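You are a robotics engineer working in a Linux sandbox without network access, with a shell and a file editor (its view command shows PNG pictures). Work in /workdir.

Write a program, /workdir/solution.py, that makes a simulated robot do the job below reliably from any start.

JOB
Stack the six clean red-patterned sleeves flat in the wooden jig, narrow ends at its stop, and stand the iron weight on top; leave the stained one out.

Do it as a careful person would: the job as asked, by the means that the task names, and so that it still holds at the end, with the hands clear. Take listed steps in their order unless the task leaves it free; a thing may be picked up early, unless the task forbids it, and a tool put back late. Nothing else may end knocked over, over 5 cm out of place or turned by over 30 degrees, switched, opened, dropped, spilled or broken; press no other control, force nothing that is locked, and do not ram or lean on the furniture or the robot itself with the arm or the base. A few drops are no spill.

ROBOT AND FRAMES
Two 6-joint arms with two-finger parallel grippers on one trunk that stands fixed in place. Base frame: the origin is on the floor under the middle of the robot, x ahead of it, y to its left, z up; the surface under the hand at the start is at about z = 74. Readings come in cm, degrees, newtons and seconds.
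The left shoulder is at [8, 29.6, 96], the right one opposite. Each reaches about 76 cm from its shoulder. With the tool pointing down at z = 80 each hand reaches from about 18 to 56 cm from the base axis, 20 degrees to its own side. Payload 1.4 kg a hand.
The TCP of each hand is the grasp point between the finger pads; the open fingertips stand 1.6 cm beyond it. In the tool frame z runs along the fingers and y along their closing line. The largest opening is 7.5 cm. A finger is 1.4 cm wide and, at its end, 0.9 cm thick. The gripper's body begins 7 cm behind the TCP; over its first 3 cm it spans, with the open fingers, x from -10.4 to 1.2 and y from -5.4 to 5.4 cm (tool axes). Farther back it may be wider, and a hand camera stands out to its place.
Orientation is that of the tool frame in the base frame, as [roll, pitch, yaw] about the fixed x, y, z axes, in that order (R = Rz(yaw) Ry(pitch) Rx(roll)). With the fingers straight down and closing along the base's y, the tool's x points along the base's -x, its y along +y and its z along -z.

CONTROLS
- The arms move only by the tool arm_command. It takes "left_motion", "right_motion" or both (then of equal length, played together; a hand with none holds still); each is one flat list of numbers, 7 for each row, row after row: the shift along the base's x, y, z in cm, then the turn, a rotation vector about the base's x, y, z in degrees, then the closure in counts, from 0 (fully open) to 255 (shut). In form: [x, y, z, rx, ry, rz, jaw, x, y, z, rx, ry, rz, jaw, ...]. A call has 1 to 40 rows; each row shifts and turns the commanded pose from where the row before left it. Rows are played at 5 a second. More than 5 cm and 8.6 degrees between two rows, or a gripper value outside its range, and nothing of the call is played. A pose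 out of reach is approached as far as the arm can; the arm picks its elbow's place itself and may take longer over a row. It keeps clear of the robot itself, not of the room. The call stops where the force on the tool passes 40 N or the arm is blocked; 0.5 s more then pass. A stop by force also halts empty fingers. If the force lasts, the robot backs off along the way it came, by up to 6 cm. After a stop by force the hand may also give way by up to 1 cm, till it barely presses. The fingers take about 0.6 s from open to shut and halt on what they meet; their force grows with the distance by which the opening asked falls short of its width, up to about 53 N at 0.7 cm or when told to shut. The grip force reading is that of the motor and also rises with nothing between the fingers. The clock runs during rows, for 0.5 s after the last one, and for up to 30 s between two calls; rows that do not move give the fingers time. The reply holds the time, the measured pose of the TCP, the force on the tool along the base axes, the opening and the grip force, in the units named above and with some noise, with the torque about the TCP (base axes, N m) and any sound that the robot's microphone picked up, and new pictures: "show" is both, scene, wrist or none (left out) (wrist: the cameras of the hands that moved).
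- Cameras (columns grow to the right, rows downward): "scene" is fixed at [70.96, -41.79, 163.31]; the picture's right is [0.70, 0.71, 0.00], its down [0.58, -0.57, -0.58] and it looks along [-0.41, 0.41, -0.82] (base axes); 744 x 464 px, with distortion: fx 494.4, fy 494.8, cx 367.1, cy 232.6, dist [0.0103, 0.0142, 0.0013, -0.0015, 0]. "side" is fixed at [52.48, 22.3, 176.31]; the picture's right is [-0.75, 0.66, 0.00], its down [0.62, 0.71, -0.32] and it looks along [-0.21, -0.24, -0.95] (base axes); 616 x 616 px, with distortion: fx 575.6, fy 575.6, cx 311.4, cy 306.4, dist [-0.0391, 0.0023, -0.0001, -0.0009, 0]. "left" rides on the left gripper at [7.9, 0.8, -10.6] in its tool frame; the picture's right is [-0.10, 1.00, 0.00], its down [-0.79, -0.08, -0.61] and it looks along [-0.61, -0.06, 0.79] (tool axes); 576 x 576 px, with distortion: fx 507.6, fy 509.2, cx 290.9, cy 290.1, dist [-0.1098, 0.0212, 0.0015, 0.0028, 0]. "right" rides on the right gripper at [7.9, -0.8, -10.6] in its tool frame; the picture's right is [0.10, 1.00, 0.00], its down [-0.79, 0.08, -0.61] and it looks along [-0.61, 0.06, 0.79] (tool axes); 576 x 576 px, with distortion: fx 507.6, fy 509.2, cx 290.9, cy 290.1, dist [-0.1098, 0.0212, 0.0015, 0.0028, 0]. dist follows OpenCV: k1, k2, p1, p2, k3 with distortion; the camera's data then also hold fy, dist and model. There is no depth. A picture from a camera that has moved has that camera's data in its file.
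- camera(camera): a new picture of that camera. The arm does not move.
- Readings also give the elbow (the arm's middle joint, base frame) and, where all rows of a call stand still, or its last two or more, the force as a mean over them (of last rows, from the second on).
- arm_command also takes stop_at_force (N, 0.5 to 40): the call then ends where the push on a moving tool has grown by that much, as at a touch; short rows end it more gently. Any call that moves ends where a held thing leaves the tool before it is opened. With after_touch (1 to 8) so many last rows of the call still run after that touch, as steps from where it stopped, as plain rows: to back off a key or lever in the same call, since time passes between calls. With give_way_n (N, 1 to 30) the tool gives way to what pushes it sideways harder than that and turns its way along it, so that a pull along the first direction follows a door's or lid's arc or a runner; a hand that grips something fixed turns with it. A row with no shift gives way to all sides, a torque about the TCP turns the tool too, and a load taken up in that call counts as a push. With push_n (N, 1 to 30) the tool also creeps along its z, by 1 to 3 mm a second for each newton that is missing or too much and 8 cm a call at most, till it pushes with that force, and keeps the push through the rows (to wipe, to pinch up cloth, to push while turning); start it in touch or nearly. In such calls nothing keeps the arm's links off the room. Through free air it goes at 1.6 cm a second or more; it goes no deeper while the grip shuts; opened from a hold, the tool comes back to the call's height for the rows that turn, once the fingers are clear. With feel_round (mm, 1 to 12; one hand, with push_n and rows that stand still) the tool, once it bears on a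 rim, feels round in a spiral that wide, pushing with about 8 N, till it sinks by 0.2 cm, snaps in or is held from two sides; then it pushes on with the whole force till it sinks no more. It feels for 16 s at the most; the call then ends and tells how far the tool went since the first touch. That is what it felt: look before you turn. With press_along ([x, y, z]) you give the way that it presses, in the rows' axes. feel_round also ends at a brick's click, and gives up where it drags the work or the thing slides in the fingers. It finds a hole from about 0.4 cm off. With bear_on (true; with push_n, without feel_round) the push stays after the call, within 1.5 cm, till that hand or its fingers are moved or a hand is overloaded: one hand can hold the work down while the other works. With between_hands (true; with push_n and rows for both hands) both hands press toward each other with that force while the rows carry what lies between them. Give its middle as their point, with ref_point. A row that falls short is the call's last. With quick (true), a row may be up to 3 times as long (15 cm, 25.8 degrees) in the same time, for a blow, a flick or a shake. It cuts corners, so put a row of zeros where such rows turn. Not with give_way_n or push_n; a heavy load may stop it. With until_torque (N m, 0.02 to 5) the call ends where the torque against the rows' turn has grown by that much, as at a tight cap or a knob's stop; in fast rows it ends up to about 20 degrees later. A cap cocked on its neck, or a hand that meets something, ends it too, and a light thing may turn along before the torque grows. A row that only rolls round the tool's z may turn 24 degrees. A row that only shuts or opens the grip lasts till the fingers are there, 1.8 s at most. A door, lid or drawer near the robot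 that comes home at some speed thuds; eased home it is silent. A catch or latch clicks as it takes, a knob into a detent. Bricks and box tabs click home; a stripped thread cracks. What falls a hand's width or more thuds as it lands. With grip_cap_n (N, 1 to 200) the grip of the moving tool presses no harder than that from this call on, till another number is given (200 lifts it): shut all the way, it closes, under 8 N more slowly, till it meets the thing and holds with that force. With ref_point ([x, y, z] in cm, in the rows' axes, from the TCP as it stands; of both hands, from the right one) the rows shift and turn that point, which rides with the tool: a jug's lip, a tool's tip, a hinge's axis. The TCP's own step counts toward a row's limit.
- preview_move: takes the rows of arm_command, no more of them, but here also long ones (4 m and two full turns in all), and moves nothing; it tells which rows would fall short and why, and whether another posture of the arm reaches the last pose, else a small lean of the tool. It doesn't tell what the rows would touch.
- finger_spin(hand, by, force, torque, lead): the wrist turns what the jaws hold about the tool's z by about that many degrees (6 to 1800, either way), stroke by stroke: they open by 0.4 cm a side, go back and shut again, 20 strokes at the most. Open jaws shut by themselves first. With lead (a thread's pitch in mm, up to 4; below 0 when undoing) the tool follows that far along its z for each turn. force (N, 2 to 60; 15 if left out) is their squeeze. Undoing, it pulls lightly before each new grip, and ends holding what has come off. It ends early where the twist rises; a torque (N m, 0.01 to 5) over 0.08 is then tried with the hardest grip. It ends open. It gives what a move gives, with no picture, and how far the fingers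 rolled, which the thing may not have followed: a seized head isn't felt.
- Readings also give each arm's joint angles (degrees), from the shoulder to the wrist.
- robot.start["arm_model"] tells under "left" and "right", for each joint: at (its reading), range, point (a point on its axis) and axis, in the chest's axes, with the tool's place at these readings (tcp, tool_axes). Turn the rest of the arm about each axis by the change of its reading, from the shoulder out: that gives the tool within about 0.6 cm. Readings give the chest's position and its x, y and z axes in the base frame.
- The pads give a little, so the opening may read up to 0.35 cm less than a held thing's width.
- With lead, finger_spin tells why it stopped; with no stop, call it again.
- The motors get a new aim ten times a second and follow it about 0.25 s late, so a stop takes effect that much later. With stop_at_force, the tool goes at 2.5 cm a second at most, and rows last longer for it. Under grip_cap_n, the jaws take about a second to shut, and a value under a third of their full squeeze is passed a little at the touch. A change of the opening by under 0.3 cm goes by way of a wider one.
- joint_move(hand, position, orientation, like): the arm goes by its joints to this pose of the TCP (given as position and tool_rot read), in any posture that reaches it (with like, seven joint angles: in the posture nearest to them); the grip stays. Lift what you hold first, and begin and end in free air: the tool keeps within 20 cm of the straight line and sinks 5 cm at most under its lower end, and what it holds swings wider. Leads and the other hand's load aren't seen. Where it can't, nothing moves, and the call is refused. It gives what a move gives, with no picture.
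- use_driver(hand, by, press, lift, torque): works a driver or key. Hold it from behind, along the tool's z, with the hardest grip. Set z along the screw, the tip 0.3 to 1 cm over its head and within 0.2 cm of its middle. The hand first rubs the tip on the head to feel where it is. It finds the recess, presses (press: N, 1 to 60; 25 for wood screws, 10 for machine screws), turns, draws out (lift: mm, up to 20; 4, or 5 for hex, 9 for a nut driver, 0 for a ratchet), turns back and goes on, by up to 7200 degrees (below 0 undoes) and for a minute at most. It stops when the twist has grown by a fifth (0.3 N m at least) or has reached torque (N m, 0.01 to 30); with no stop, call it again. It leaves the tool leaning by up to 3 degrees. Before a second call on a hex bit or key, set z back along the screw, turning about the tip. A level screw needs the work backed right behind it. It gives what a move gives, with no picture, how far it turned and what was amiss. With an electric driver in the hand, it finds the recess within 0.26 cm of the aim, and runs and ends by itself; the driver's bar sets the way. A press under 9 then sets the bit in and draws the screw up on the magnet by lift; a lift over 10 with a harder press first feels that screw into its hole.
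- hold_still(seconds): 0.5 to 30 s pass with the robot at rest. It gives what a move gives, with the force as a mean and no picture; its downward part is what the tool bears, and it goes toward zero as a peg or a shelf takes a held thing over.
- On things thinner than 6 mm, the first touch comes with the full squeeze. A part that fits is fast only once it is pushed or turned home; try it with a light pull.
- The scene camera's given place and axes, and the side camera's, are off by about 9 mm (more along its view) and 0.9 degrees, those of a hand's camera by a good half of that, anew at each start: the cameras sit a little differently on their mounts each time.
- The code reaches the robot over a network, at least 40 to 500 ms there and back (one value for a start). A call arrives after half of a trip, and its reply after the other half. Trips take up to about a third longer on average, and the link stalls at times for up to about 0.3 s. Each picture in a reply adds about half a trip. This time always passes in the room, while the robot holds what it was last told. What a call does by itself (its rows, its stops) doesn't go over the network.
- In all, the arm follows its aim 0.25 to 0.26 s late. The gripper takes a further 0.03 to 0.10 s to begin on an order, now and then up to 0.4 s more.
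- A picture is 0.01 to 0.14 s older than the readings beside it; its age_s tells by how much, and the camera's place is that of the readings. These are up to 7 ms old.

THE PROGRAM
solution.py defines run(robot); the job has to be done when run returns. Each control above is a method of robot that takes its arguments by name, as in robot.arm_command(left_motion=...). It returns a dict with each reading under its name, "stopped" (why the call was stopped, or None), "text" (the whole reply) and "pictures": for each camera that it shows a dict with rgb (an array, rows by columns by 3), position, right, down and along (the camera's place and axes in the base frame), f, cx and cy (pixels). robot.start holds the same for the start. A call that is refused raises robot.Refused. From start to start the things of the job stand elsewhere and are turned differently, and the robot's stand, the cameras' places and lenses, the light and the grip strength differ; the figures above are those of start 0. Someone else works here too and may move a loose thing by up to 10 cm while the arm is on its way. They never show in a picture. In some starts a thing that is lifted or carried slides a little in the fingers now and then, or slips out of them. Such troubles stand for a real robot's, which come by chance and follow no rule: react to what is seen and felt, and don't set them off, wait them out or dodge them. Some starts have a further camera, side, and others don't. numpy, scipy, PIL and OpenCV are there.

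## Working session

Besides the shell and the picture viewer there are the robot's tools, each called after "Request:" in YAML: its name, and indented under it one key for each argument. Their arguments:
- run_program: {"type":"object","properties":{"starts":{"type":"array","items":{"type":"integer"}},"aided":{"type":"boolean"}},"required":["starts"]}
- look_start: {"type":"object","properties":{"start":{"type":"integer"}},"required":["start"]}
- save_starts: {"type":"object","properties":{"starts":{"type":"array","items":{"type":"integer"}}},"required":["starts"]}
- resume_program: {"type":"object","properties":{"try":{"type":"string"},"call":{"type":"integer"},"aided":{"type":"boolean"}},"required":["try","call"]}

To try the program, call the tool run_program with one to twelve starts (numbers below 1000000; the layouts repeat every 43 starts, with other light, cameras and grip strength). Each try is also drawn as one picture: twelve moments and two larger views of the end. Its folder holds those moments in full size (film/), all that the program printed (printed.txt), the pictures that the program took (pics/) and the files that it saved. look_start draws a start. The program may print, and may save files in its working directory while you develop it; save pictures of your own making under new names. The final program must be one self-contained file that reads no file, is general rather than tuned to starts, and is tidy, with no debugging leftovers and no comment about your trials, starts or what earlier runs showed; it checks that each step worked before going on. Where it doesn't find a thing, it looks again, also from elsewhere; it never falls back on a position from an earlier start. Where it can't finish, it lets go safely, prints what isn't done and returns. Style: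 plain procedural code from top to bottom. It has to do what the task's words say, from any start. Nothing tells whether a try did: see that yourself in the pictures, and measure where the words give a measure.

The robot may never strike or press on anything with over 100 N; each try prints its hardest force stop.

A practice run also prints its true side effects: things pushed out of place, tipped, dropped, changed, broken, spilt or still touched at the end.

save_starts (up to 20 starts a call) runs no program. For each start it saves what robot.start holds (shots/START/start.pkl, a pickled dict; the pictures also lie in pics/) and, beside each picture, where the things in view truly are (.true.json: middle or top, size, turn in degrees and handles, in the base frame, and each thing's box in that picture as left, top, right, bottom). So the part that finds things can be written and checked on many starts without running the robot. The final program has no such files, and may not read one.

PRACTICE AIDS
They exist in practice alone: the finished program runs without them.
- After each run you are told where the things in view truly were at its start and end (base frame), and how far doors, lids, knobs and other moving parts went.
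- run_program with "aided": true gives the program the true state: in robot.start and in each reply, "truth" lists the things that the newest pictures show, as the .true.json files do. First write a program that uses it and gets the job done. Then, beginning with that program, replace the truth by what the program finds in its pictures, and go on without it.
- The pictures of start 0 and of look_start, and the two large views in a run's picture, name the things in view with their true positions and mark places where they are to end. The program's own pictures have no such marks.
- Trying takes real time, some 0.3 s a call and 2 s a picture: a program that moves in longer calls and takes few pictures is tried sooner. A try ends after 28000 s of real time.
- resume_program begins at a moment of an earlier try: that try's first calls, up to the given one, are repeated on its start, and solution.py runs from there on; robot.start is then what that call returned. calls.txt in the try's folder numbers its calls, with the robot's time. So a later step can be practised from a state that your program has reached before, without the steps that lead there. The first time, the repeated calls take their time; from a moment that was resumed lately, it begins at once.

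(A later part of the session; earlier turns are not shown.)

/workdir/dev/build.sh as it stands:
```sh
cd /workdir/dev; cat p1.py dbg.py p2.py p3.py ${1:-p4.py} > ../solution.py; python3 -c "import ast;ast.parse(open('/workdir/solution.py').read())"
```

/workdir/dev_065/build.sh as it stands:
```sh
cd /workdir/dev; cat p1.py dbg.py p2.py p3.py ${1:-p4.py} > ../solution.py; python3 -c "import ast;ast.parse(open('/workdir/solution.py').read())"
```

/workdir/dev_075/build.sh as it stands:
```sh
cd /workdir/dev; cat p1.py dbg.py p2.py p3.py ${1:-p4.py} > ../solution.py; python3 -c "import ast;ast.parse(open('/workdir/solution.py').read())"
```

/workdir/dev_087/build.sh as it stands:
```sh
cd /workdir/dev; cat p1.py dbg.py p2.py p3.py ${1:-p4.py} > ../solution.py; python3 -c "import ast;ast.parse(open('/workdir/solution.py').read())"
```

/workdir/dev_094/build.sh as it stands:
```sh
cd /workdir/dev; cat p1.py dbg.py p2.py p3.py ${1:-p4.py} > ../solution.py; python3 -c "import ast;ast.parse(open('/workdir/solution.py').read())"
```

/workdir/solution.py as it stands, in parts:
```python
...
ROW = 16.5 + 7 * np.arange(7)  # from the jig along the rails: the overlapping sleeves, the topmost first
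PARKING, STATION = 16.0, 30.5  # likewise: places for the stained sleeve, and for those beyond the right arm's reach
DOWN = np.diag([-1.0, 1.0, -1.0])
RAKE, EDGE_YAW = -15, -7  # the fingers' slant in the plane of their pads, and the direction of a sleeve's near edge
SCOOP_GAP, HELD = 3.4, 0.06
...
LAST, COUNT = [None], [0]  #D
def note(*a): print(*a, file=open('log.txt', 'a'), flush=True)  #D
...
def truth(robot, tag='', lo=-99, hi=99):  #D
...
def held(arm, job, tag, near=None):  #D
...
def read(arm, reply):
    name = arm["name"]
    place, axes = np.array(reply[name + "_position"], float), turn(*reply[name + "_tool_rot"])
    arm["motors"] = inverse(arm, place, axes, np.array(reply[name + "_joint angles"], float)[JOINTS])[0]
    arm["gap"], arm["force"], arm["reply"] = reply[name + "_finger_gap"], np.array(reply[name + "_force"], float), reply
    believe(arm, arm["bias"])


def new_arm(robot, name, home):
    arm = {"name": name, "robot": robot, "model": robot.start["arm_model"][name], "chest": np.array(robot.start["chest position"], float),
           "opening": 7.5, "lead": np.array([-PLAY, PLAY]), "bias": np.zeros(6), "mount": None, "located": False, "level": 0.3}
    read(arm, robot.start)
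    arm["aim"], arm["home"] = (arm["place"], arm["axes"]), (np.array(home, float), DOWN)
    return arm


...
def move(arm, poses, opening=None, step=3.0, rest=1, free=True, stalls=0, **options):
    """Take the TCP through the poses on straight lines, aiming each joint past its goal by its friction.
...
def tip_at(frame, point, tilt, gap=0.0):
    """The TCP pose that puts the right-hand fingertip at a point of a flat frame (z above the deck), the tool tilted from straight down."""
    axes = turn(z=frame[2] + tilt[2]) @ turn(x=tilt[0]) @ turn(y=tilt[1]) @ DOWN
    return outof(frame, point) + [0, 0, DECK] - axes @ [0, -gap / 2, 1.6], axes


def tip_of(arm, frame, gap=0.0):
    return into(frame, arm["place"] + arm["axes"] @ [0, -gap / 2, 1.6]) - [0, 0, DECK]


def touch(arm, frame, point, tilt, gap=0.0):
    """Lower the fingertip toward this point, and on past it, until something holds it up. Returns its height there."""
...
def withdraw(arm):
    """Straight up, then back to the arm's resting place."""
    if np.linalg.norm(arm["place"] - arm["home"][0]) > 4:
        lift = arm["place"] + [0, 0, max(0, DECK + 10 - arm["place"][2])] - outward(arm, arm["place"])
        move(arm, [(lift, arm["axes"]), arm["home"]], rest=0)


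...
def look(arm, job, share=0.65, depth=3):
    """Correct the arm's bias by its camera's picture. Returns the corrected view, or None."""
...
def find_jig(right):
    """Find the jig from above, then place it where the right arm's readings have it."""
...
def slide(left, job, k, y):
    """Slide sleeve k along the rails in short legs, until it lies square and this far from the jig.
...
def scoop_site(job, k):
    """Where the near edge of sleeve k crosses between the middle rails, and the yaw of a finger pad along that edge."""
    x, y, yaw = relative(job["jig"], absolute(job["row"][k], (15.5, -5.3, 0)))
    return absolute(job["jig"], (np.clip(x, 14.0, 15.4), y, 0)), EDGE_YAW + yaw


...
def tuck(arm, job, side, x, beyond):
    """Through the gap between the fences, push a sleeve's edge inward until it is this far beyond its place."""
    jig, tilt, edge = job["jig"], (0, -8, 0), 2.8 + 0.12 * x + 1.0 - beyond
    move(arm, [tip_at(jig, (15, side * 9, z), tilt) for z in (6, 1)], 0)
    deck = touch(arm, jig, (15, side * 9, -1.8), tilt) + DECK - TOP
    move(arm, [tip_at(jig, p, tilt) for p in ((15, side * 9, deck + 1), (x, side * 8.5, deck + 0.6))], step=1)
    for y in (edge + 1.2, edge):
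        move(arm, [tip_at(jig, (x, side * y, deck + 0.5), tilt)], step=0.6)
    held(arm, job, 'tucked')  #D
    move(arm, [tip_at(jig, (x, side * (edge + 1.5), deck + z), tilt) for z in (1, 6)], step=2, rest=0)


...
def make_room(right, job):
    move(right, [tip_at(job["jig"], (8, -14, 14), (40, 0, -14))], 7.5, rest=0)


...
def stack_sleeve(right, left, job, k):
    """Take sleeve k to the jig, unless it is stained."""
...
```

```bash
cd /workdir && cat dev/p2.py dev/dbg.py
```

```text
# ---------------------------------------------------------------- arms

class Unfinished(Exception):
    """A step failed although it was tried again."""


JOINTS = [0, 1, 3, 4, 5, 6]
PLAY = np.array([0.3, 1.45, 1.15, 0.75, 0.85, 0.55])


def forward(arm, q):
    """Pose of the TCP at these joint angles, and how it changes with each of them."""
    model, axes, shift, joints = arm["model"], np.eye(3), arm["chest"], []
    for angle, j in zip(q, JOINTS):
        point, axis = axes @ model["point"][j] + shift, axes @ model["axis"][j]
        joints.append((point, axis))
        step = spin(axis * (angle - model["at"][j]))
        axes, shift = step @ axes, step @ (shift - point) + point
    tcp = axes @ model["tcp"] + shift
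    points, lines = np.array(joints).transpose(1, 0, 2)
    return tcp, axes @ np.transpose(model["tool_axes"]), np.vstack([np.radians(np.cross(lines, tcp - points).T), lines.T])


def inverse(arm, place, axes, q):
    """Joint angles for a pose, starting from q, and what is left of the distance to it."""
    low, high = np.array(arm["model"]["range"])[JOINTS].T
    for _ in range(25):
        tcp, now, jacobian = forward(arm, q)
        error = np.r_[place - tcp, rotvec(axes @ now.T)]
        if np.abs(error).max() < 0.005:
            break
        step = np.linalg.solve(jacobian.T @ jacobian + 1e-4 * np.eye(6), jacobian.T @ error)
        q = np.clip(q + step / max(1, np.abs(step).max() / 20), low, high)
    return q, np.abs(error).max()


def believe(arm, bias):
    """Take the joints to stand this far from their motors' readings."""
    arm["bias"] = bias
    arm["place"], arm["axes"], _ = forward(arm, arm["motors"] + bias)


def read(arm, reply):
    name = arm["name"]
    place, axes = np.array(reply[name + "_position"], float), turn(*reply[name + "_tool_rot"])
    arm["motors"] = inverse(arm, place, axes, np.array(reply[name + "_joint angles"], float)[JOINTS])[0]
    arm["gap"], arm["force"], arm["reply"] = reply[name + "_finger_gap"], np.array(reply[name + "_force"], float), reply
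    believe(arm, arm["bias"])


def new_arm(robot, name, home):
    arm = {"name": name, "robot": robot, "model": robot.start["arm_model"][name], "chest": np.array(robot.start["chest position"], float),
           "opening": 7.5, "lead": np.array([-PLAY, PLAY]), "bias": np.zeros(6), "mount": None, "located": False, "level": 0.3}
    read(arm, robot.start)
    arm["aim"], arm["home"] = (arm["place"], arm["axes"]), (np.array(home, float), DOWN)
    return arm


def learn(arm, way, moved):
    """Note how far each joint has stayed behind its aim: a small surprise is friction, a large one a load, which acts both ways."""
    lag = inverse(arm, *arm["aim"], arm["motors"])[0] - arm["motors"]
    change = lag - np.where(way > 0, arm["lead"][1], arm["lead"][0])
    driven = moved | (way * change > 0)
    change = np.where(driven, change, lag - np.clip(lag, *arm["lead"]))
    friction = np.clip(change, -0.3 - 0.5 * PLAY, 0.3 + 0.5 * PLAY)
    arm["lead"] = arm["lead"] + change - friction + friction * driven * np.where([way < 0, way > 0], 0.8, 0.15)


def move(arm, poses, opening=None, step=3.0, rest=1, free=True, stalls=0, **options):
    """Take the TCP through the poses on straight lines, aiming each joint past its goal by its friction.

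    In free air, where the arm comes to rest teaches how much that friction is, and a stopped move is finished slowly.
    Tells whether all rows were played; if not, the hand steps away from the robot's body if that was in the way, and the aim is taken anew."""
    arm["opening"] = arm["opening"] if opening is None else opening
    counts = 255 * (1 - arm["opening"] / 7.5)
    origin, before, (aim, aim_axes) = arm["place"], arm["motors"], arm["aim"]
    lead = np.clip(inverse(arm, aim, aim_axes, before)[0] - before, *arm["lead"])
    place, axes, rows, passed, way = arm["place"], arm["axes"], [], [], np.zeros(6)
    q = anchor = before + arm["bias"]
    for k, (goal, goal_axes) in enumerate(poses):
        swing = rotvec(goal_axes @ axes.T)
        n = int(max(np.linalg.norm(goal - place) / step, np.linalg.norm(swing) / (2.5 * step))) + 1
        for s in np.arange(1, n + 1) / n:
            q = inverse(arm, place + s * (goal - place), spin(s * swing) @ axes, q)[0]
            moving = np.abs(q - anchor) > 0.08
            way, anchor = np.where(moving, np.sign(q - anchor), way), np.where(moving, q, anchor)
            lead = np.where(way > 0, arm["lead"][1], np.where(way < 0, arm["lead"][0], 0.6 * lead + 0.4 * arm["lead"].mean(0)))
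            target, target_axes, _ = forward(arm, q - arm["bias"] + lead)
            row = np.r_[target - aim, rotvec(target_axes @ aim_axes.T)]
            parts = int(max(np.linalg.norm(row[:3]) / 4.9, np.linalg.norm(row[3:]) / 8.4)) + 1
            rows += [[*(row / parts), counts]] * parts
            passed.append((place + (s - 0.5 / n) * (goal - place), k))
            aim, aim_axes = target, target_axes
        place, axes = goal, goal_axes
    rows += [[0, 0, 0, 0, 0, 0, counts]] * rest
    for k in range(0, len(rows), 40):
        chosen = {key: value for key, value in options.items() if key != "show" or k + 40 >= len(rows)}
        reply = arm["robot"].arm_command(**{arm["name"] + "_motion": np.ravel(rows[k:k + 40]).tolist()}, **chosen)
        stopped, short = bool(reply["stopped"]), "out of reach" in reply["text"]
        if stopped or short:
            break
    if short and "body" in reply["text"] and reply[arm["name"] + "_position"][2] > DECK + 6:
        reply = arm["robot"].arm_command(**{arm["name"] + "_motion": [3, 0, 0, 0, 0, 0, counts] + [0, 0, 0, 0, 0, 0, counts] * 2})
        note('   BACKOFF', reply['text'][-150:])  #D
    read(arm, reply)
    missing, loaded = np.linalg.norm(place - arm["place"]), arm["gap"] > arm["opening"] + 1
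    arm["aim"] = aim, aim_axes
    if len(poses): note('  mv', arm["name"][0], 't %.1f' % reply['t'], 'err', arm['place'] - poses[-1][0], rotvec(arm['axes'] @ poses[-1][1].T), 'F', arm['force'], 'gap', arm['gap'], reply['stopped'] or '')  #D
    if stopped or short or free and rest and missing > 2.5 and not loaded:
        arm["aim"] = forward(arm, arm["motors"] + (0 if stopped else lead))[:2]
        if stopped: note('   ROWS', np.array(rows[k:k + 6]), reply[arm["name"] + "_joint angles"], reply["text"][:900])  #D
        note('   RESYNC', round(missing, 2), [l for l in reply['text'].split('\n') if 'reach' in l or 'commanded' in l])  #D
    elif free and rest:
        learn(arm, way, way * (arm["motors"] - before) > 0.15)
    if stopped and free and passed and missing > 3:
        stalls += missing > np.linalg.norm(place - origin) - 1
        if stalls > 3:
            raise Unfinished("the %s arm is blocked" % arm["name"])
        k = min(passed, key=lambda point: np.linalg.norm(point[0] - arm["place"]))[1]
        return move(arm, poses[k:], step=1, rest=rest, stalls=stalls, **dict(options, stop_at_force=30))
    return not (stopped or short)


def arrive(arm, pose, within, **options):
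    """Move to a pose, and again while the arm comes to rest too far from it."""
    for _ in range(4):
        move(arm, [pose], **options)
        if np.linalg.norm(arm["place"] - pose[0]) < within:
            break


def tip_at(frame, point, tilt, gap=0.0):
    """The TCP pose that puts the right-hand fingertip at a point of a flat frame (z above the deck), the tool tilted from straight down."""
    axes = turn(z=frame[2] + tilt[2]) @ turn(x=tilt[0]) @ turn(y=tilt[1]) @ DOWN
    return outof(frame, point) + [0, 0, DECK] - axes @ [0, -gap / 2, 1.6], axes


def tip_of(arm, frame, gap=0.0):
    return into(frame, arm["place"] + arm["axes"] @ [0, -gap / 2, 1.6]) - [0, 0, DECK]


def touch(arm, frame, point, tilt, gap=0.0):
    """Lower the fingertip toward this point, and on past it, until something holds it up. Returns its height there."""
    for depth in point[2] - np.array([0, 0.5, 1.0]):
        move(arm, [tip_at(frame, (point[0], point[1], depth), tilt, gap)], step=1, free=False)
        level = tip_of(arm, frame, gap)[2]
        note('   touch', tip_of(arm, frame, gap) - [point[0], point[1], 0], depth)  #D
        if level > depth + 0.3:
            break
    return level


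def give(arm, way):
    """How far the soft joints let a fingertip go along each axis, for each cm that it is pushed up while it slides this way."""
    rates = forward(arm, arm["motors"])[2][:3]
    sideways = rates[:2] @ (PLAY * rates[2]) / (PLAY @ rates[2] ** 2)
    return np.r_[sideways * (0.65 - 0.5 * unit(way) @ outward(arm, arm["place"])), 1]


def from_shoulder(arm, point):
    return (point - arm["chest"] - arm["model"]["point"][0]) * [1, 1, 0]


def outward(arm, point):
    return unit(from_shoulder(arm, point))


def bearing(arm, point):
    return np.degrees(np.arctan2(*outward(arm, point)[1::-1]))


def reaches(arm, pose, spare=2.5):
    return inverse(arm, pose[0] + spare * outward(arm, pose[0]), pose[1], arm["motors"])[1] < 0.05


def withdraw(arm):
    """Straight up, then back to the arm's resting place."""
    if np.linalg.norm(arm["place"] - arm["home"][0]) > 4:
        lift = arm["place"] + [0, 0, max(0, DECK + 10 - arm["place"][2])] - outward(arm, arm["place"])
        move(arm, [(lift, arm["axes"]), arm["home"]], rest=0)


def scene_view(robot):
    return new_view(robot.camera(camera="scene")["pictures"]["scene"])


def hand_view(arm):
    """What the hand's camera shows now, placed where the arm is believed to be."""
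    name = arm["name"]
    picture = arm["reply"].get("pictures", {}).get(name) or arm["robot"].camera(camera=name)["pictures"][name]
    if arm["mount"] is None:
        arm["mount"] = find_mount(picture, *forward(arm, arm["motors"])[:2], arm["gap"])
    view = dict(new_view(picture), place=arm["place"] + arm["axes"] @ arm["mount"][0], axes=arm["axes"] @ arm["mount"][1])
    mask_fingers(view, arm["place"], arm["axes"], arm["gap"])
    return view


def correct(arm, change):
    q = inverse(arm, arm["place"] + change[:3], spin(change[3:]) @ arm["axes"], arm["motors"] + arm["bias"])[0]
    believe(arm, q - arm["motors"])
np.set_printoptions(precision=2, suppress=True, linewidth=190)  #D
LAST, COUNT = [None], [0]  #D
def note(*a): print(*a, file=open('log.txt', 'a'), flush=True)  #D
def keep(view, edges, found): LAST[0] = view, edges, found  #D
DEBUG.append(keep)  #D
def snap(tag, marks=()):  #D
    view, edges, found = LAST[0]; im = view['lens']['rgb'][..., ::-1].copy(); vis = shows(view, edges['points'])  #D
    for k, (u, v) in enumerate(project(view, edges['points'])):  #D
        if vis[k]: cv2.circle(im, (int(u * 8), int(v * 8)), 12, (255, 0, 0) if found[k] else (0, 0, 255), -1, cv2.LINE_AA, 3)  #D
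    for u, v in project(view, np.reshape(marks, (-1, 3))): cv2.circle(im, (int(u), int(v)), 2, (255, 0, 255), -1)  #D
    COUNT[0] += 1; cv2.imwrite('v%02d_%s.jpg' % (COUNT[0], tag), im)  #D
TRUE = {}  #D
def truth(robot, tag='', lo=-99, hi=99):  #D
    if 'truth' not in robot.start: return  #D
    def poses(rep):  #D
        out = []  #D
        for t in {tuple(t['centre']): t for t in rep['truth'] if 'sleeve' in t['name']}.values():  #D
            c = np.array(t['corners']); k = int(np.argmin([np.linalg.norm(c[i] - c[(i + 1) % 4]) for i in range(4)]))  #D
            a, b = (c[k] + c[(k + 1) % 4]) / 2, (c[(k + 2) % 4] + c[(k + 3) % 4]) / 2  #D
            out.append((np.r_[a[:2], np.degrees(np.arctan2(*(b - a)[1::-1]))], t['top_z'], t['name'][0]))  #D
        return sorted(out, key=lambda o: o[0][1])  #D
    if 'J' not in TRUE: TRUE['J'] = poses(robot.start)[0][0] * [1, 1, 0] + [0.15, -16.5, 0]  #D
    rep = robot.camera(camera='side' if 'side' in robot.start['pictures'] else 'scene')  #D
    note('     TRUE', tag, *['%s%s z%.1f' % (n if n == 's' else '', relative(TRUE['J'], p).round(1), z - 75) for p, z, n in poses(rep) if lo < p[1] - TRUE['J'][1] < hi])  #D
DUMPS = [0]  #D
def dump(arm, job):  #D
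    import pickle; DUMPS[0] += 1  #D
    a = {k: v for k, v in arm.items() if k != 'robot'}; a['reply'] = {'pictures': {k: dict(v) for k, v in a['reply'].get('pictures', {}).items()}}  #D
    pickle.dump((a, job), open('d%02d.pkl' % DUMPS[0], 'wb')); note('   dump', DUMPS[0])  #D
def held(arm, job, tag, near=None):  #D
    robot = arm['robot']  #D
    if 'truth' not in robot.start: return  #D
    if 'J' not in TRUE: truth(robot)  #D
    rep = robot.camera(camera='side' if 'side' in robot.start['pictures'] else 'scene')  #D
    tip = tip_of(arm, job['jig']); ts = [t for t in rep['truth'] if 'sleeve' in t['name']]  #D
    t = min(ts, key=lambda t: np.linalg.norm((into(TRUE['J'], t['centre']) - [0, 0, 75] - tip - [-1, 4, 0]) * [1, 1, 3]))  #D
    c = into(TRUE['J'], t['corners']) - [0, 0, 75]; c = sorted(c.round(1), key=lambda p: (p[0] > c[:, 0].mean(), p[1]))  #D
    note('     HELD', tag, 'tip', tip.round(1), 'NN', c[0], 'NF', c[1], 'WN', c[2], 'WF', c[3], 'C', (into(TRUE['J'], t['centre']) - [0, 0, 75]).round(1), 'top %.1f' % (t['top_z'] - 75))  #D
    if tag[:3] in ('way', 'low', 'shu'): COUNT[0] += 1; cv2.imwrite('v%02d_%s.jpg' % (COUNT[0], tag[:4].strip()), robot.camera(camera='right')['pictures']['right']['rgb'][..., ::-1])  #D
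def wtruth(robot, job, arm=None):  #D
    if 'truth' not in robot.start: return  #D
    if 'J' not in TRUE: truth(robot)  #D
    rep = robot.camera(camera='scene')  #D
    for t in rep['truth']:  #D
        if 'weight' in t['name']: note('     WEIGHT', np.array(t['centre']), 'jig', into(TRUE['J'], t['centre']), {k: v for k, v in t.items() if 'tilt' in k or 'top' in k}, '' if arm is None else ('tcp-knob', arm['place'] - t['centre'] - [0, 0, 1.4])); break  #D
def wsnap(view, foot):  #D
    im = view['lens']['rgb'][..., ::-1].copy()  #D
    for r, lo, hi in WEIGHT:  #D
        for z in (lo, hi):  #D
            for u, v in project(view, foot + ring(r, z)): cv2.circle(im, (int(u), int(v)), 1, (255, 0, 255), -1)  #D
    COUNT[0] += 1; cv2.imwrite('v%02d_weight.jpg' % COUNT[0], np.hstack([im, cv2.cvtColor((255 * view['maps'][DARK] * view['free']).astype(np.uint8), cv2.COLOR_GRAY2BGR)]))  #D
```

```bash
cd /workdir && cat dev/p4.py; echo ------; cat dev/p4_stack.py; echo ------; cat dev/heldstats.py; ls runs | tail -20; grep -h HELD runs/098_start143/log.txt | tail -30
```

```text
# ---------------------------------------------------------------- weight

def camera_clear(job, place, axes):
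    camera = place + axes @ [7.9, 0, -10.6]
    gaps = [np.hypot(max(0, -cv2.pointPolygonTest(part["corners"][:, :2].astype(np.float32), tuple(camera[:2]), True)), max(0, camera[2] - part["high"]))
            for part in things(job, margin=0)]
    return min(gaps + [camera[2] - TOP]) > 2.8 and (camera[0] > 22 or camera[2] > 90)


def stance(arm, job, foot, lean):
    """Tool axes with this lean in which the arm can hold the standing weight with its camera clear of everything, or None."""
    knob = foot + KNOB
    for swing in (0, 12, -12, 24, -24, 36, -36, 50, -50):
        axes = turn(z=bearing(arm, knob) + swing) @ turn(y=-lean) @ DOWN
        if all(camera_clear(job, knob - back * axes[:, 2], axes) for back in (0, 2, 4)) and reaches(arm, (knob + [0, 0, 2], axes), 3):
            return axes
    return None


def plan_weight(arms, job, foot, goal):
    """The arm that can carry the weight most upright, and its tool axes for taking it and for setting it down; or None."""
    for lean, arm in itertools.product((15, 25, 33, 40, 45, 50), arms):
        taking, setting = stance(arm, job, foot, lean), stance(arm, job, goal, lean)
        if taking is not None and setting is not None:
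            note('   plan', arm['name'], lean, foot, np.degrees(np.arctan2([taking[1, 2], setting[1, 2]], [taking[0, 2], setting[0, 2]])))  #D
            return arm, taking, setting
    return None


def weight_in(view, job, goal):
    """Where the view shows the weight's foot, on the table or on the stack, and how well it matches."""
    foot, match = spot_weight(view, outof(job["jig"], (34, 12, TOP)), (28, 45))
    x, y, _ = into(job["jig"], foot)
    if x < 27 and abs(y) < 8:
        foot, match = spot_weight(view, (foot[0], foot[1], goal[2]), (3, 3), 0.3)
    note('   scene weight', foot, match, into(job['jig'], foot)); wsnap(view, foot)  #D
    return foot, match


def find_weight(arms, job, goal, thorough):
    """Look for the weight with the scene camera, and in doubt also with the right hand's, turned to each side above the jig."""
    for arm in arms:
        withdraw(arm)
    view = scene_view(arms[0]["robot"])
    found = [weight_in(dict(view, place=view["place"] + job["scene_shift"]), job, goal)]
    wtruth(arms[0]['robot'], job)  #D
    if thorough or found[0][1] < 0.65:
        for heading in (-12, 10, 32, 54):
            move(arms[0], [tip_at(job["jig"], (20, -4, 18), (0, -22, heading))], 7.5, rest=2, show="wrist")
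            found.append(weight_in(hand_view(arms[0]), job, goal))
        withdraw(arms[0])
    foot, match = max(found, key=lambda sighting: sighting[1])
    if match < 0.5:
        raise Unfinished("the weight is not found")
    return foot


def see_weight(arm, foot, axes, back, room):
    """Look from this far back at the weight. Returns its foot, if it shows within this room of where it is expected."""
    move(arm, [(foot + KNOB - back * axes[:, 2], axes)], step=2, rest=2, show="wrist")
    view = hand_view(arm)
    dump(arm, {'knob': foot + KNOB})  #D
    knob, match = fit_weight(view, spot_weight(view, foot, (room, room))[0])
    note('   knob', knob - KNOB - foot, round(match, 2)); wsnap(view, knob - KNOB)  #D
    near = (np.abs(knob - KNOB - foot) < (room + 1, room + 1, 4)).all()
    return knob - KNOB if near and match > 0.7 else None


def grip_knob(arm, knob, axes):
    """Shut the fingers on the knob. Tells whether they hold it."""
    move(arm, [(knob - 1.5 * axes[:, 2], axes)], step=1.2)
    arrive(arm, (knob, axes), 0.35, step=0.8)
    move(arm, [], 0, rest=5)
    wtruth(arm['robot'], None, arm)  #D
    return 2 < arm["gap"] < 3.3


def carry(arm, job, knob, axes):
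    """Bring the held knob just above this place, low and if possible through the jig's open end. Tells whether it is still held.

    The first lift only takes up the load, and shows by how much the arm sags under it."""
    place, taking = arm["place"], arm["axes"]
    gate = outof(job["jig"], (32, 0, knob[2] + 3.5)), taking
    by_gate = into(job["jig"], place)[0] > 28 and reaches(arm, gate)
    legs = [([(place + [0, 0, 7], taking)], 1.2), ([(place + [0, 0, 5.5], taking)] + [gate] * int(by_gate) + [(knob + [0, 0, 4], axes)], 1.6)]
    for poses, step in legs + [([(knob + [0, 0, height], axes)], 0.8) for height in (2.5, 1.2)]:
        if arm["gap"] > 1:
            move(arm, poses, step=step)
            wtruth(arm['robot'], None, arm)  #D
    return arm["gap"] > 1


def set_down(arm):
    """Sink by the shoulder alone until the load stands, so that no other joint shoves it sideways."""
    q = arm["motors"] + arm["bias"]
    sink = np.array([0, 0.3 / -forward(arm, q)[2][2, 1], 0, 0, 0, 0])
    for k in range(2, 50):
        pose = forward(arm, q + k * sink)[:2]
        move(arm, [pose], free=False)
        if arm["place"][2] > pose[0][2] + 0.5:
            break
    wtruth(arm['robot'], None, arm)  #D


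def let_go(arm):
    """Stop aiming above the load, open and back off."""
    arm["lead"] = np.array([-PLAY, PLAY])
    move(arm, [(arm["place"], arm["axes"])], free=False)
    move(arm, [], 6, rest=4)
    place, axes = arm["place"], arm["axes"]
    move(arm, [(place - 1.5 * axes[:, 2] + [0, 0, 1.5], axes), (place - 4 * axes[:, 2] + [0, 0, 5], axes)], step=1.2)


def draw_near(arms, foot):
    """Slide a distant weight toward the nearest shoulder, with the shut fingertips pressed on its knob. Tells whether it was seen.

    The hand leans far out for this, and is rolled to keep its camera off the table."""
    arm = min(arms, key=lambda arm: np.linalg.norm(from_shoulder(arm, foot)))
    distance, away = np.linalg.norm(from_shoulder(arm, foot)), outward(arm, foot)
    if distance < 62:
        raise Unfinished("the weight cannot be gripped where it stands")
    axes = turn(z=bearing(arm, foot)) @ turn(y=-48 - 27 * ramp(distance, 66, 75)) @ DOWN @ turn(z=60)
    note('   draw', arm['name'], distance)  #D
    move(arm, [(foot + KNOB - 10 * axes[:, 2] + [0, 0, 7], axes)], 7.5, rest=0)
    for back, room in ((10, 9), (5, 2)):
        foot = see_weight(arm, foot, axes, back, room)
        if foot is None:
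            return False
    top = foot + [0, 0, 4.4] - 1.6 * axes[:, 2]
    if not reaches(arm, (top, axes), 0):
        raise Unfinished("the weight is out of reach")
    move(arm, [(top - 2 * away + [0, 0, 2.2], axes)], 0, step=1.2)
    arrive(arm, (top + [0, 0, 1.7], axes), 0.4, step=0.8)
    wtruth(arm['robot'], None, arm)  #D
    move(arm, [(top, axes)], step=0.8, free=False)
    wtruth(arm['robot'], None, arm)  #D
    lead, rates = arm["lead"], forward(arm, arm["motors"])[2][2]
    arm["lead"] = lead - 2.5 * PLAY * rates / (PLAY @ rates ** 2)
    move(arm, [(top - back * away, axes) for back in (0.3, 6.5)], step=0.8, free=False)
    arm["lead"] = lead
    wtruth(arm['robot'], None, arm)  #D
    move(arm, [(arm["place"] - back * away + [0, 0, up], axes) for back, up in ((0, 2), (3, 5))], step=1.2)
    return True


def fetch(arms, job, rough, goal):
    """Carry the weight from about this place to the goal, or draw it nearer if it stands too far off. Tells whether it was seen."""
    plan = plan_weight(arms, job, rough, goal)
    if plan is None:
        return draw_near(arms, rough)
    arm, taking, setting = plan
    move(arm, [(goal + KNOB - 7 * setting[:, 2] + [0, 0, 2], setting)], 7.5, rest=2, show="wrist")
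    look(arm, job)
    snap('goal')  #D
    move(arm, [(rough + KNOB - 10 * taking[:, 2] + [0, 0, 4], taking)], rest=0)
    foot = see_weight(arm, rough, taking, 10, 9)
    if foot is None:
        return False
    plan = plan_weight([arm], job, np.r_[foot[:2], rough[2]], goal)
    if plan is None:
        return draw_near([arm], foot)
    arm, taking, setting = plan
    foot = see_weight(arm, foot, taking, 3.5, 2)
    if foot is None:
        return False
    hold = KNOB + [0, 0, 0.7 * taking[2, 2] ** 2]
    if grip_knob(arm, foot + hold, taking) and carry(arm, job, goal + hold + outward(arm, goal), setting):
        set_down(arm)
    let_go(arm)
    return True


def place_weight(arms, job):
    """Move the weight until the scene camera shows it standing on the middle of the stack."""
    goal = outof(job["jig"], (13.8, 0, DECK + 0.1 * job["stacked"] + 0.2))
    missed = 0
    for attempt in range(12):
        rough = find_weight(arms, job, goal, missed > 1)
        if np.linalg.norm(rough - goal) < 1.7 + 0.15 * attempt:
            return
        missed = 0 if fetch(arms, job, rough, goal) else missed + 1
    raise Unfinished("the weight does not stand on the middle of the stack")


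# ---------------------------------------------------------------- the job

def clear_away(arm):
    if arm["opening"] == 0 and arm["gap"] > HELD:
        set_down(arm)
        let_go(arm)
    withdraw(arm)


def run(robot):
    right, left = new_arm(robot, "right", (27, -45, 98)), new_arm(robot, "left", (30, 29, 98))
    undone = "stacking the clean sleeves and standing the weight on them"
    try:
        withdraw(left)
        withdraw(right)
        job = find_jig(right)
        stack_sleeves(right, left, job)
        undone = "standing the weight on the stack"
        place_weight((right, left), job)
    except (Unfinished, robot.Refused) as reason:
        print("Not done: %s, because %s." % (undone, reason))
    for arm in (right, left):
        try:
            clear_away(arm)
        except (Unfinished, robot.Refused) as reason:
            print("Not done: taking the %s hand clear, because %s." % (arm["name"], reason))
    truth(robot, 'end')  #D
------


def run(robot):
    right, left = new_arm(robot, "right", (27, -45, 98)), new_arm(robot, "left", (30, 29, 98))
    withdraw(left)
    withdraw(right)
    job = find_jig(right)
    left["home"] = np.array([32, job["jig"][1] + 54, 99]), DOWN
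    withdraw(left)
    for k in range(len(ROW)):
        note('SLEEVE', k)
        stack_sleeve(right, left, job, k)
        if k in job["row"] and k < len(ROW) - 1:
            make_room(right, job)
            slide(left, job, k, PARKING)
------
import glob,re,sys,numpy as np,pickle
np.set_printoptions(precision=1,suppress=True,linewidth=220)
num=lambda s:[float(x) for x in re.findall(r'-?\d+\.?\d*(?:e-?\d+)?',s)]
R=[]
for pat in sys.argv[1:]:
  for run in sorted(glob.glob('/workdir/runs/'+pat)):
    L=open(run+'/log.txt').read(); n=0
    for part in L.split('SLEEVE ')[1:]:
        if 'HELD low' not in part: continue
        n+=1; r={'tag':run.split('/')[-1][1:3]+'/'+run.split('start')[-1]+'.'+part[0],'n':n}
        for st in ('before','shut','way2','low'):
            m=re.findall(r'HELD %s.*?tip(.*)'%st,part)[-1]; v=num(m); r[st]=np.array(v[:18]).reshape(6,3)
        m=re.search(r'TRUE laid(.*)',part); zs=[float(z) for z in re.findall(r'z(-?\d+\.\d)',m[1])]; r['top']=max(zs or [0])-0.1*n-0.2
        r['shutlog']=num(re.findall(r'   shut (.*)',part)[-1]); r['touch']=num(re.findall(r'touch \[(.*?)\]',part[:part.rindex('   shut ')])[-1])[2]
        r['cov']=max(num(re.search(r'faults (\[.*?\])',part)[1])); R.append(r)
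yaw=lambda c:np.degrees(np.arctan2(*((c[3]+c[4]-c[1]-c[2])[1::-1])))
for r in R:
    w,l=r['way2'],r['low']
    print('%-9s top %.1f %s dz %.1f gap %.2f | yaw %4.1f %4.1f %4.1f | w2 NF %.1f WF %.1f | low tip %s NN %s NF %s WN %s WF %s'%(r['tag'],r['top'],'n' if r['cov']>0.3 else ' ',r['shutlog'][3]-r['touch'],r['shutlog'][4],yaw(r['shut'])-yaw(r['before']),yaw(w),yaw(l),w[2,1],w[4,1],l[0],l[1],l[2][:2],l[3][1:],l[4][1:]))
pickle.dump(R,open('/workdir/dev/held_rows.pkl','wb'))
094_start134
094_start137
094_start138
094_start142
094_start143
094_start144
094_start145
094_start148
095_start142
096_start142
097_start142
098_start111
098_start112
098_start130
098_start135
098_start142
098_start143
098_start155
098_start98
099_start111
     HELD before tip [8.7 8.3 9.8] NN [-0.1 13.7  0. ] NF [-0.1 19.3  0. ] WN [26.6 10.2  0. ] WF [26.8 22.2  0.1] C [13.6 16.4  0. ] top 0.1
     HELD shut tip [14.9 13.8  1.7] NN [-0.  15.4  1.2] NF [ 0.1 20.9  0.2] WN [26.6 11.1  1.2] WF [27.  23.   0.1] C [13.7 17.6  0.3] top 1.5
     HELD way2 tip [16.  -3.8  3.4] NN [ 0.9 -3.3  2.1] NF [1.  2.  0.2] WN [27.6 -6.5  3.7] WF [27.8  4.9  0.2] C [14.6 -0.6  1.7] top 3.9
     HELD low 0.13 tip [15.2 -3.5  2.6] NN [-0.1 -2.6  1.7] NF [-0.   2.8  0.2] WN [26.6 -6.2  3. ] WF [26.8  5.5  0.2] C [13.6 -0.1  1.3] top 3.1
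     HELD before tip [ 9.1 15.2  9. ] NN [ 0.6 21.   0. ] NF [ 0.6 26.6  0. ] WN [27.3 17.7  0. ] WF [27.4 29.7  0.1] C [14.3 23.7  0. ] top 0.1
     HELD shut tip [15.3 20.4  1.9] NN [ 0.7 22.8  1.4] NF [ 0.8 28.3  0.2] WN [27.4 19.2  1.4] WF [27.6 31.1  0.1] C [14.4 25.3  0.5] top 1.7
     HELD way2 tip [15.8 -3.8  3.2] NN [ 1.4 -3.5  2.4] NF [1.5 1.7 0.3] WN [28.  -6.8  3.7] WF [28.3  4.7  0.3] C [15.  -0.8  1.8] top 4.0
     HELD low 0.14 tip [14.9 -3.5  2.7] NN [ 0.5 -2.8  2. ] NF [0.6 2.5 0.3] WN [27.  -6.6  3.1] WF [27.4  5.   0.3] C [14.2 -0.4  1.5] top 3.4
     HELD before tip [ 8.7 29.5  9.1] NN [-0.1 34.7  0. ] NF [-0.1 40.3  0. ] WN [26.6 31.3  0. ] WF [26.6 43.3  0.1] C [13.6 37.4  0. ] top 0.1
     HELD shut tip [15.2 34.5  2.4] NN [ 0.1 36.1  1. ] NF [ 0.1 41.6 -0.1] WN [26.6 32.7  1. ] WF [26.9 44.6  0.1] C [13.7 38.8  0.6] top 2.2
     HELD way2 tip [15.6 -3.8  3.1] NN [ 0.6 -3.5  2.2] NF [0.5 1.8 0.3] WN [27.3 -6.2  2.7] WF [27.2  5.5  0.3] C [14.2 -0.5  1.7] top 3.6
     HELD low 0.18 tip [15.1 -3.6  2.9] NN [ 0.2 -3.   2. ] NF [0.1 2.3 0.3] WN [26.9 -5.8  3.2] WF [26.9  5.7  0.3] C [13.8 -0.2  1.5] top 3.3
     HELD before tip [ 8.3 22.4  8.1] NN [ 0.1 27.7  0. ] NF [ 0.1 33.3  0. ] WN [26.9 24.7  0. ] WF [26.8 36.7  0. ] C [13.8 30.6  0. ] top 0.1
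     HELD shut tip [15.1 28.   1.7] NN [-0.  29.7  1.2] NF [ 0.1 35.2  0.1] WN [26.6 26.   1.5] WF [27.  37.8  0. ] C [13.7 32.1  0.4] top 1.7
     HELD way2 tip [16.1 -4.   3.2] NN [ 1.2 -3.3  2.1] NF [1.3 2.  0.4] WN [27.8 -7.1  3.3] WF [28.2  4.5  0.4] C [14.9 -0.9  1.7] top 3.8
     HELD low 0.15 tip [15.2 -3.6  2.6] NN [ 0.2 -2.6  1.8] NF [0.4 2.8 0.2] WN [26.9 -6.6  3. ] WF [27.3  5.   0.3] C [14.  -0.3  1.4] top 3.2
     HELD before tip [ 7.8 23.   8.2] NN [ 0.1 26.9  0. ] NF [-0.4 32.5  0. ] WN [27.  26.2  0. ] WF [26.  38.2  0. ] C [13.4 31.   0. ] top 0.1
     HELD shut tip [15.5 28.4  1.8] NN [ 0.2 28.6  1.4] NF [-0.4 34.1  0.2] WN [27.  28.   1.4] WF [26.  39.7  0. ] C [13.4 32.6  0.4] top 1.7
     HELD way2 tip [16.2 -4.   3.2] NN [ 1.  -3.6  2.4] NF [0.9 1.6 0.4] WN [27.8 -6.1  3.4] WF [27.6  5.5  0.4] C [14.6 -0.6  1.8] top 3.7
     HELD low 0.17 tip [15.1 -3.6  2.7] NN [-0.  -2.9  2.1] NF [-0.1  2.4  0.3] WN [26.6 -5.9  2.2] WF [26.6  5.9  0.3] C [13.6  0.   1.4] top 3.0
     HELD before tip [ 7.3 23.8  8.1] NN [-0.9 28.3 -0.1] NF [-0.9 33.9  0. ] WN [25.8 24.9  0. ] WF [25.9 36.9  0. ] C [12.8 31.   0. ] top 0.1
     HELD shut tip [14.4 28.6  1.8] NN [-0.8 29.8  1.5] NF [-0.9 35.3  0.3] WN [25.9 26.5  1.4] WF [25.9 38.3  0. ] C [12.8 32.4  0.5] top 1.8
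     HELD way2 tip [16.3 -4.   3.2] NN [ 1.2 -4.   2.6] NF [1.  1.2 0.7] WN [27.8 -6.6  2.8] WF [27.6  5.1  0.5] C [14.7 -1.   1.7] top 3.8
     HELD low 0.17 tip [15.  -3.5  2.5] NN [-0.  -3.3  2.8] NF [-0.1  2.   0.9] WN [26.4 -5.9  3. ] WF [26.4  5.9  0.5] C [13.4 -0.3  1.6] top 3.0
```

```bash
cd /workdir && cat > dev/p4_stages.py <<'EOF'


def stage(arm, job, tag):
    if job["stacked"] == 5:
        held(arm, job, 'st_' + tag)
        COUNT[0] += 1; cv2.imwrite('s_%s.jpg' % tag, arm['robot'].camera(camera='right')['pictures']['right']['rgb'][..., ::-1])


def scoop(arm, job, k):
    site, yaw = scoop_site(job, k)
    upright, flat = (30, RAKE, yaw), (52, RAKE, yaw)
    stage(arm, job, '0before')
    move(arm, [tip_at(site, p, upright, SCOOP_GAP) for p in ((-0.5, -1.2, 4.5), (0, -0.7, 1.6))], SCOOP_GAP, step=2)
    table = touch(arm, site, (0, -0.7, -1.4), upright, SCOOP_GAP)
    for y, z in ((-1.2, 0.28), (-0.4, 0.13), (0.4, 0.03), (1.5, 0)):
        move(arm, [tip_at(site, (0, y, table + job["skim"] + z), upright, SCOOP_GAP)], step=0.5, free=y < 1)
        if tip_of(arm, site, SCOOP_GAP)[1] < min(y - 1, -0.3):
            move(arm, [tip_at(site, (0, -2, z), upright, SCOOP_GAP) for z in (0.5, 4.5)], step=1.2, rest=0)
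            job["skim"] += 0.08
            return None
    grip = tip_of(arm, job["row"][k], SCOOP_GAP)[0]
    move(arm, [tip_at(site, (0, 2.1, table + 1.0), flat, SCOOP_GAP)], step=1.2, rest=0)
    move(arm, [], 0, rest=4)
    stage(arm, job, '1shut')
    job["row"][k] = job["row"][k] + [0, 1, 0]
    move(arm, [tip_at(site, p, flat) for p in ((0, 2.5, 4), (0, 0, 10))], step=2, rest=0)
    stage(arm, job, '2up')
    if arm["gap"] > HELD:
        return grip
    job["skim"] = max(0, job["skim"] - 0.06)
    return None


def lay(arm, job, grip):
    way = [(4, -3, 8.5, 72), (2.5, -5, 5.5, 67), (1.0, -4.0, 3.4, 63), (-0.4, -3.5, 2.5, 61), (-0.4, -6.8, 2.5, 61), (-0.4, -7.5, 5, 61)]
    way = [tip_at(job["jig"], (grip + x, y, z), (tilt, RAKE, EDGE_YAW)) for x, y, z, tilt in way]
    if job["stacked"] == 5:
        stage(arm, job, '3above')
        for n in range(3):
            move(arm, way[n:n + 1], step=1.5, rest=int(n == 2))
            stage(arm, job, '%dway%d' % (4 + n, n))
    else:
        move(arm, way[:3], step=1.5)
    move(arm, way[3:4], step=0.8)
    stage(arm, job, '7low')
    move(arm, [], 2, rest=3)
    move(arm, way[4:], step=1.2, rest=2, show="wrist")
    stage(arm, job, '8laid')
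    job["stacked"] += 1
    if look(arm, job, 0.87, depth=1) is not None:
        job["bias at jig"] = arm["bias"]
    if job["stacked"] == 6:
        truth(arm["robot"], 'laid', -99, 9)


def run(robot):
    right, left = new_arm(robot, "right", (27, -45, 98)), new_arm(robot, "left", (30, 29, 98))
    withdraw(left)
    withdraw(right)
    job = find_jig(right)
    left["home"] = np.array([32, job["jig"][1] + 54, 99]), DOWN
    withdraw(left)
    for k in range(len(ROW)):
        note('SLEEVE', k)
        stack_sleeve(right, left, job, k)
        if k in job["row"] and k < len(ROW) - 1:
            make_room(right, job)
            slide(left, job, k, PARKING)
EOF
sh dev/build.sh p4_stages.py && sed -i "s/^\(\s*\)truth(\(left\|right\)\[\"robot\"\], '\(dragged\|nudged\)'.*#D$/\1pass/; s/^    held(arm, job, 'tucked')  #D//" solution.py && grep -n "truth(" solution.py | head -20; python3 -c "import ast;ast.parse(open('/workdir/solution.py').read())"
```

```text
338:def truth(robot, tag='', lo=-99, hi=99):  #D
358:    if 'J' not in TRUE: truth(robot)  #D
365:def wtruth(robot, job, arm=None):  #D
367:    if 'J' not in TRUE: truth(robot)  #D
838:    truth(arm["robot"], 'laid', -99, 9)  #D
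994:        truth(arm["robot"], 'laid', -99, 9)
```

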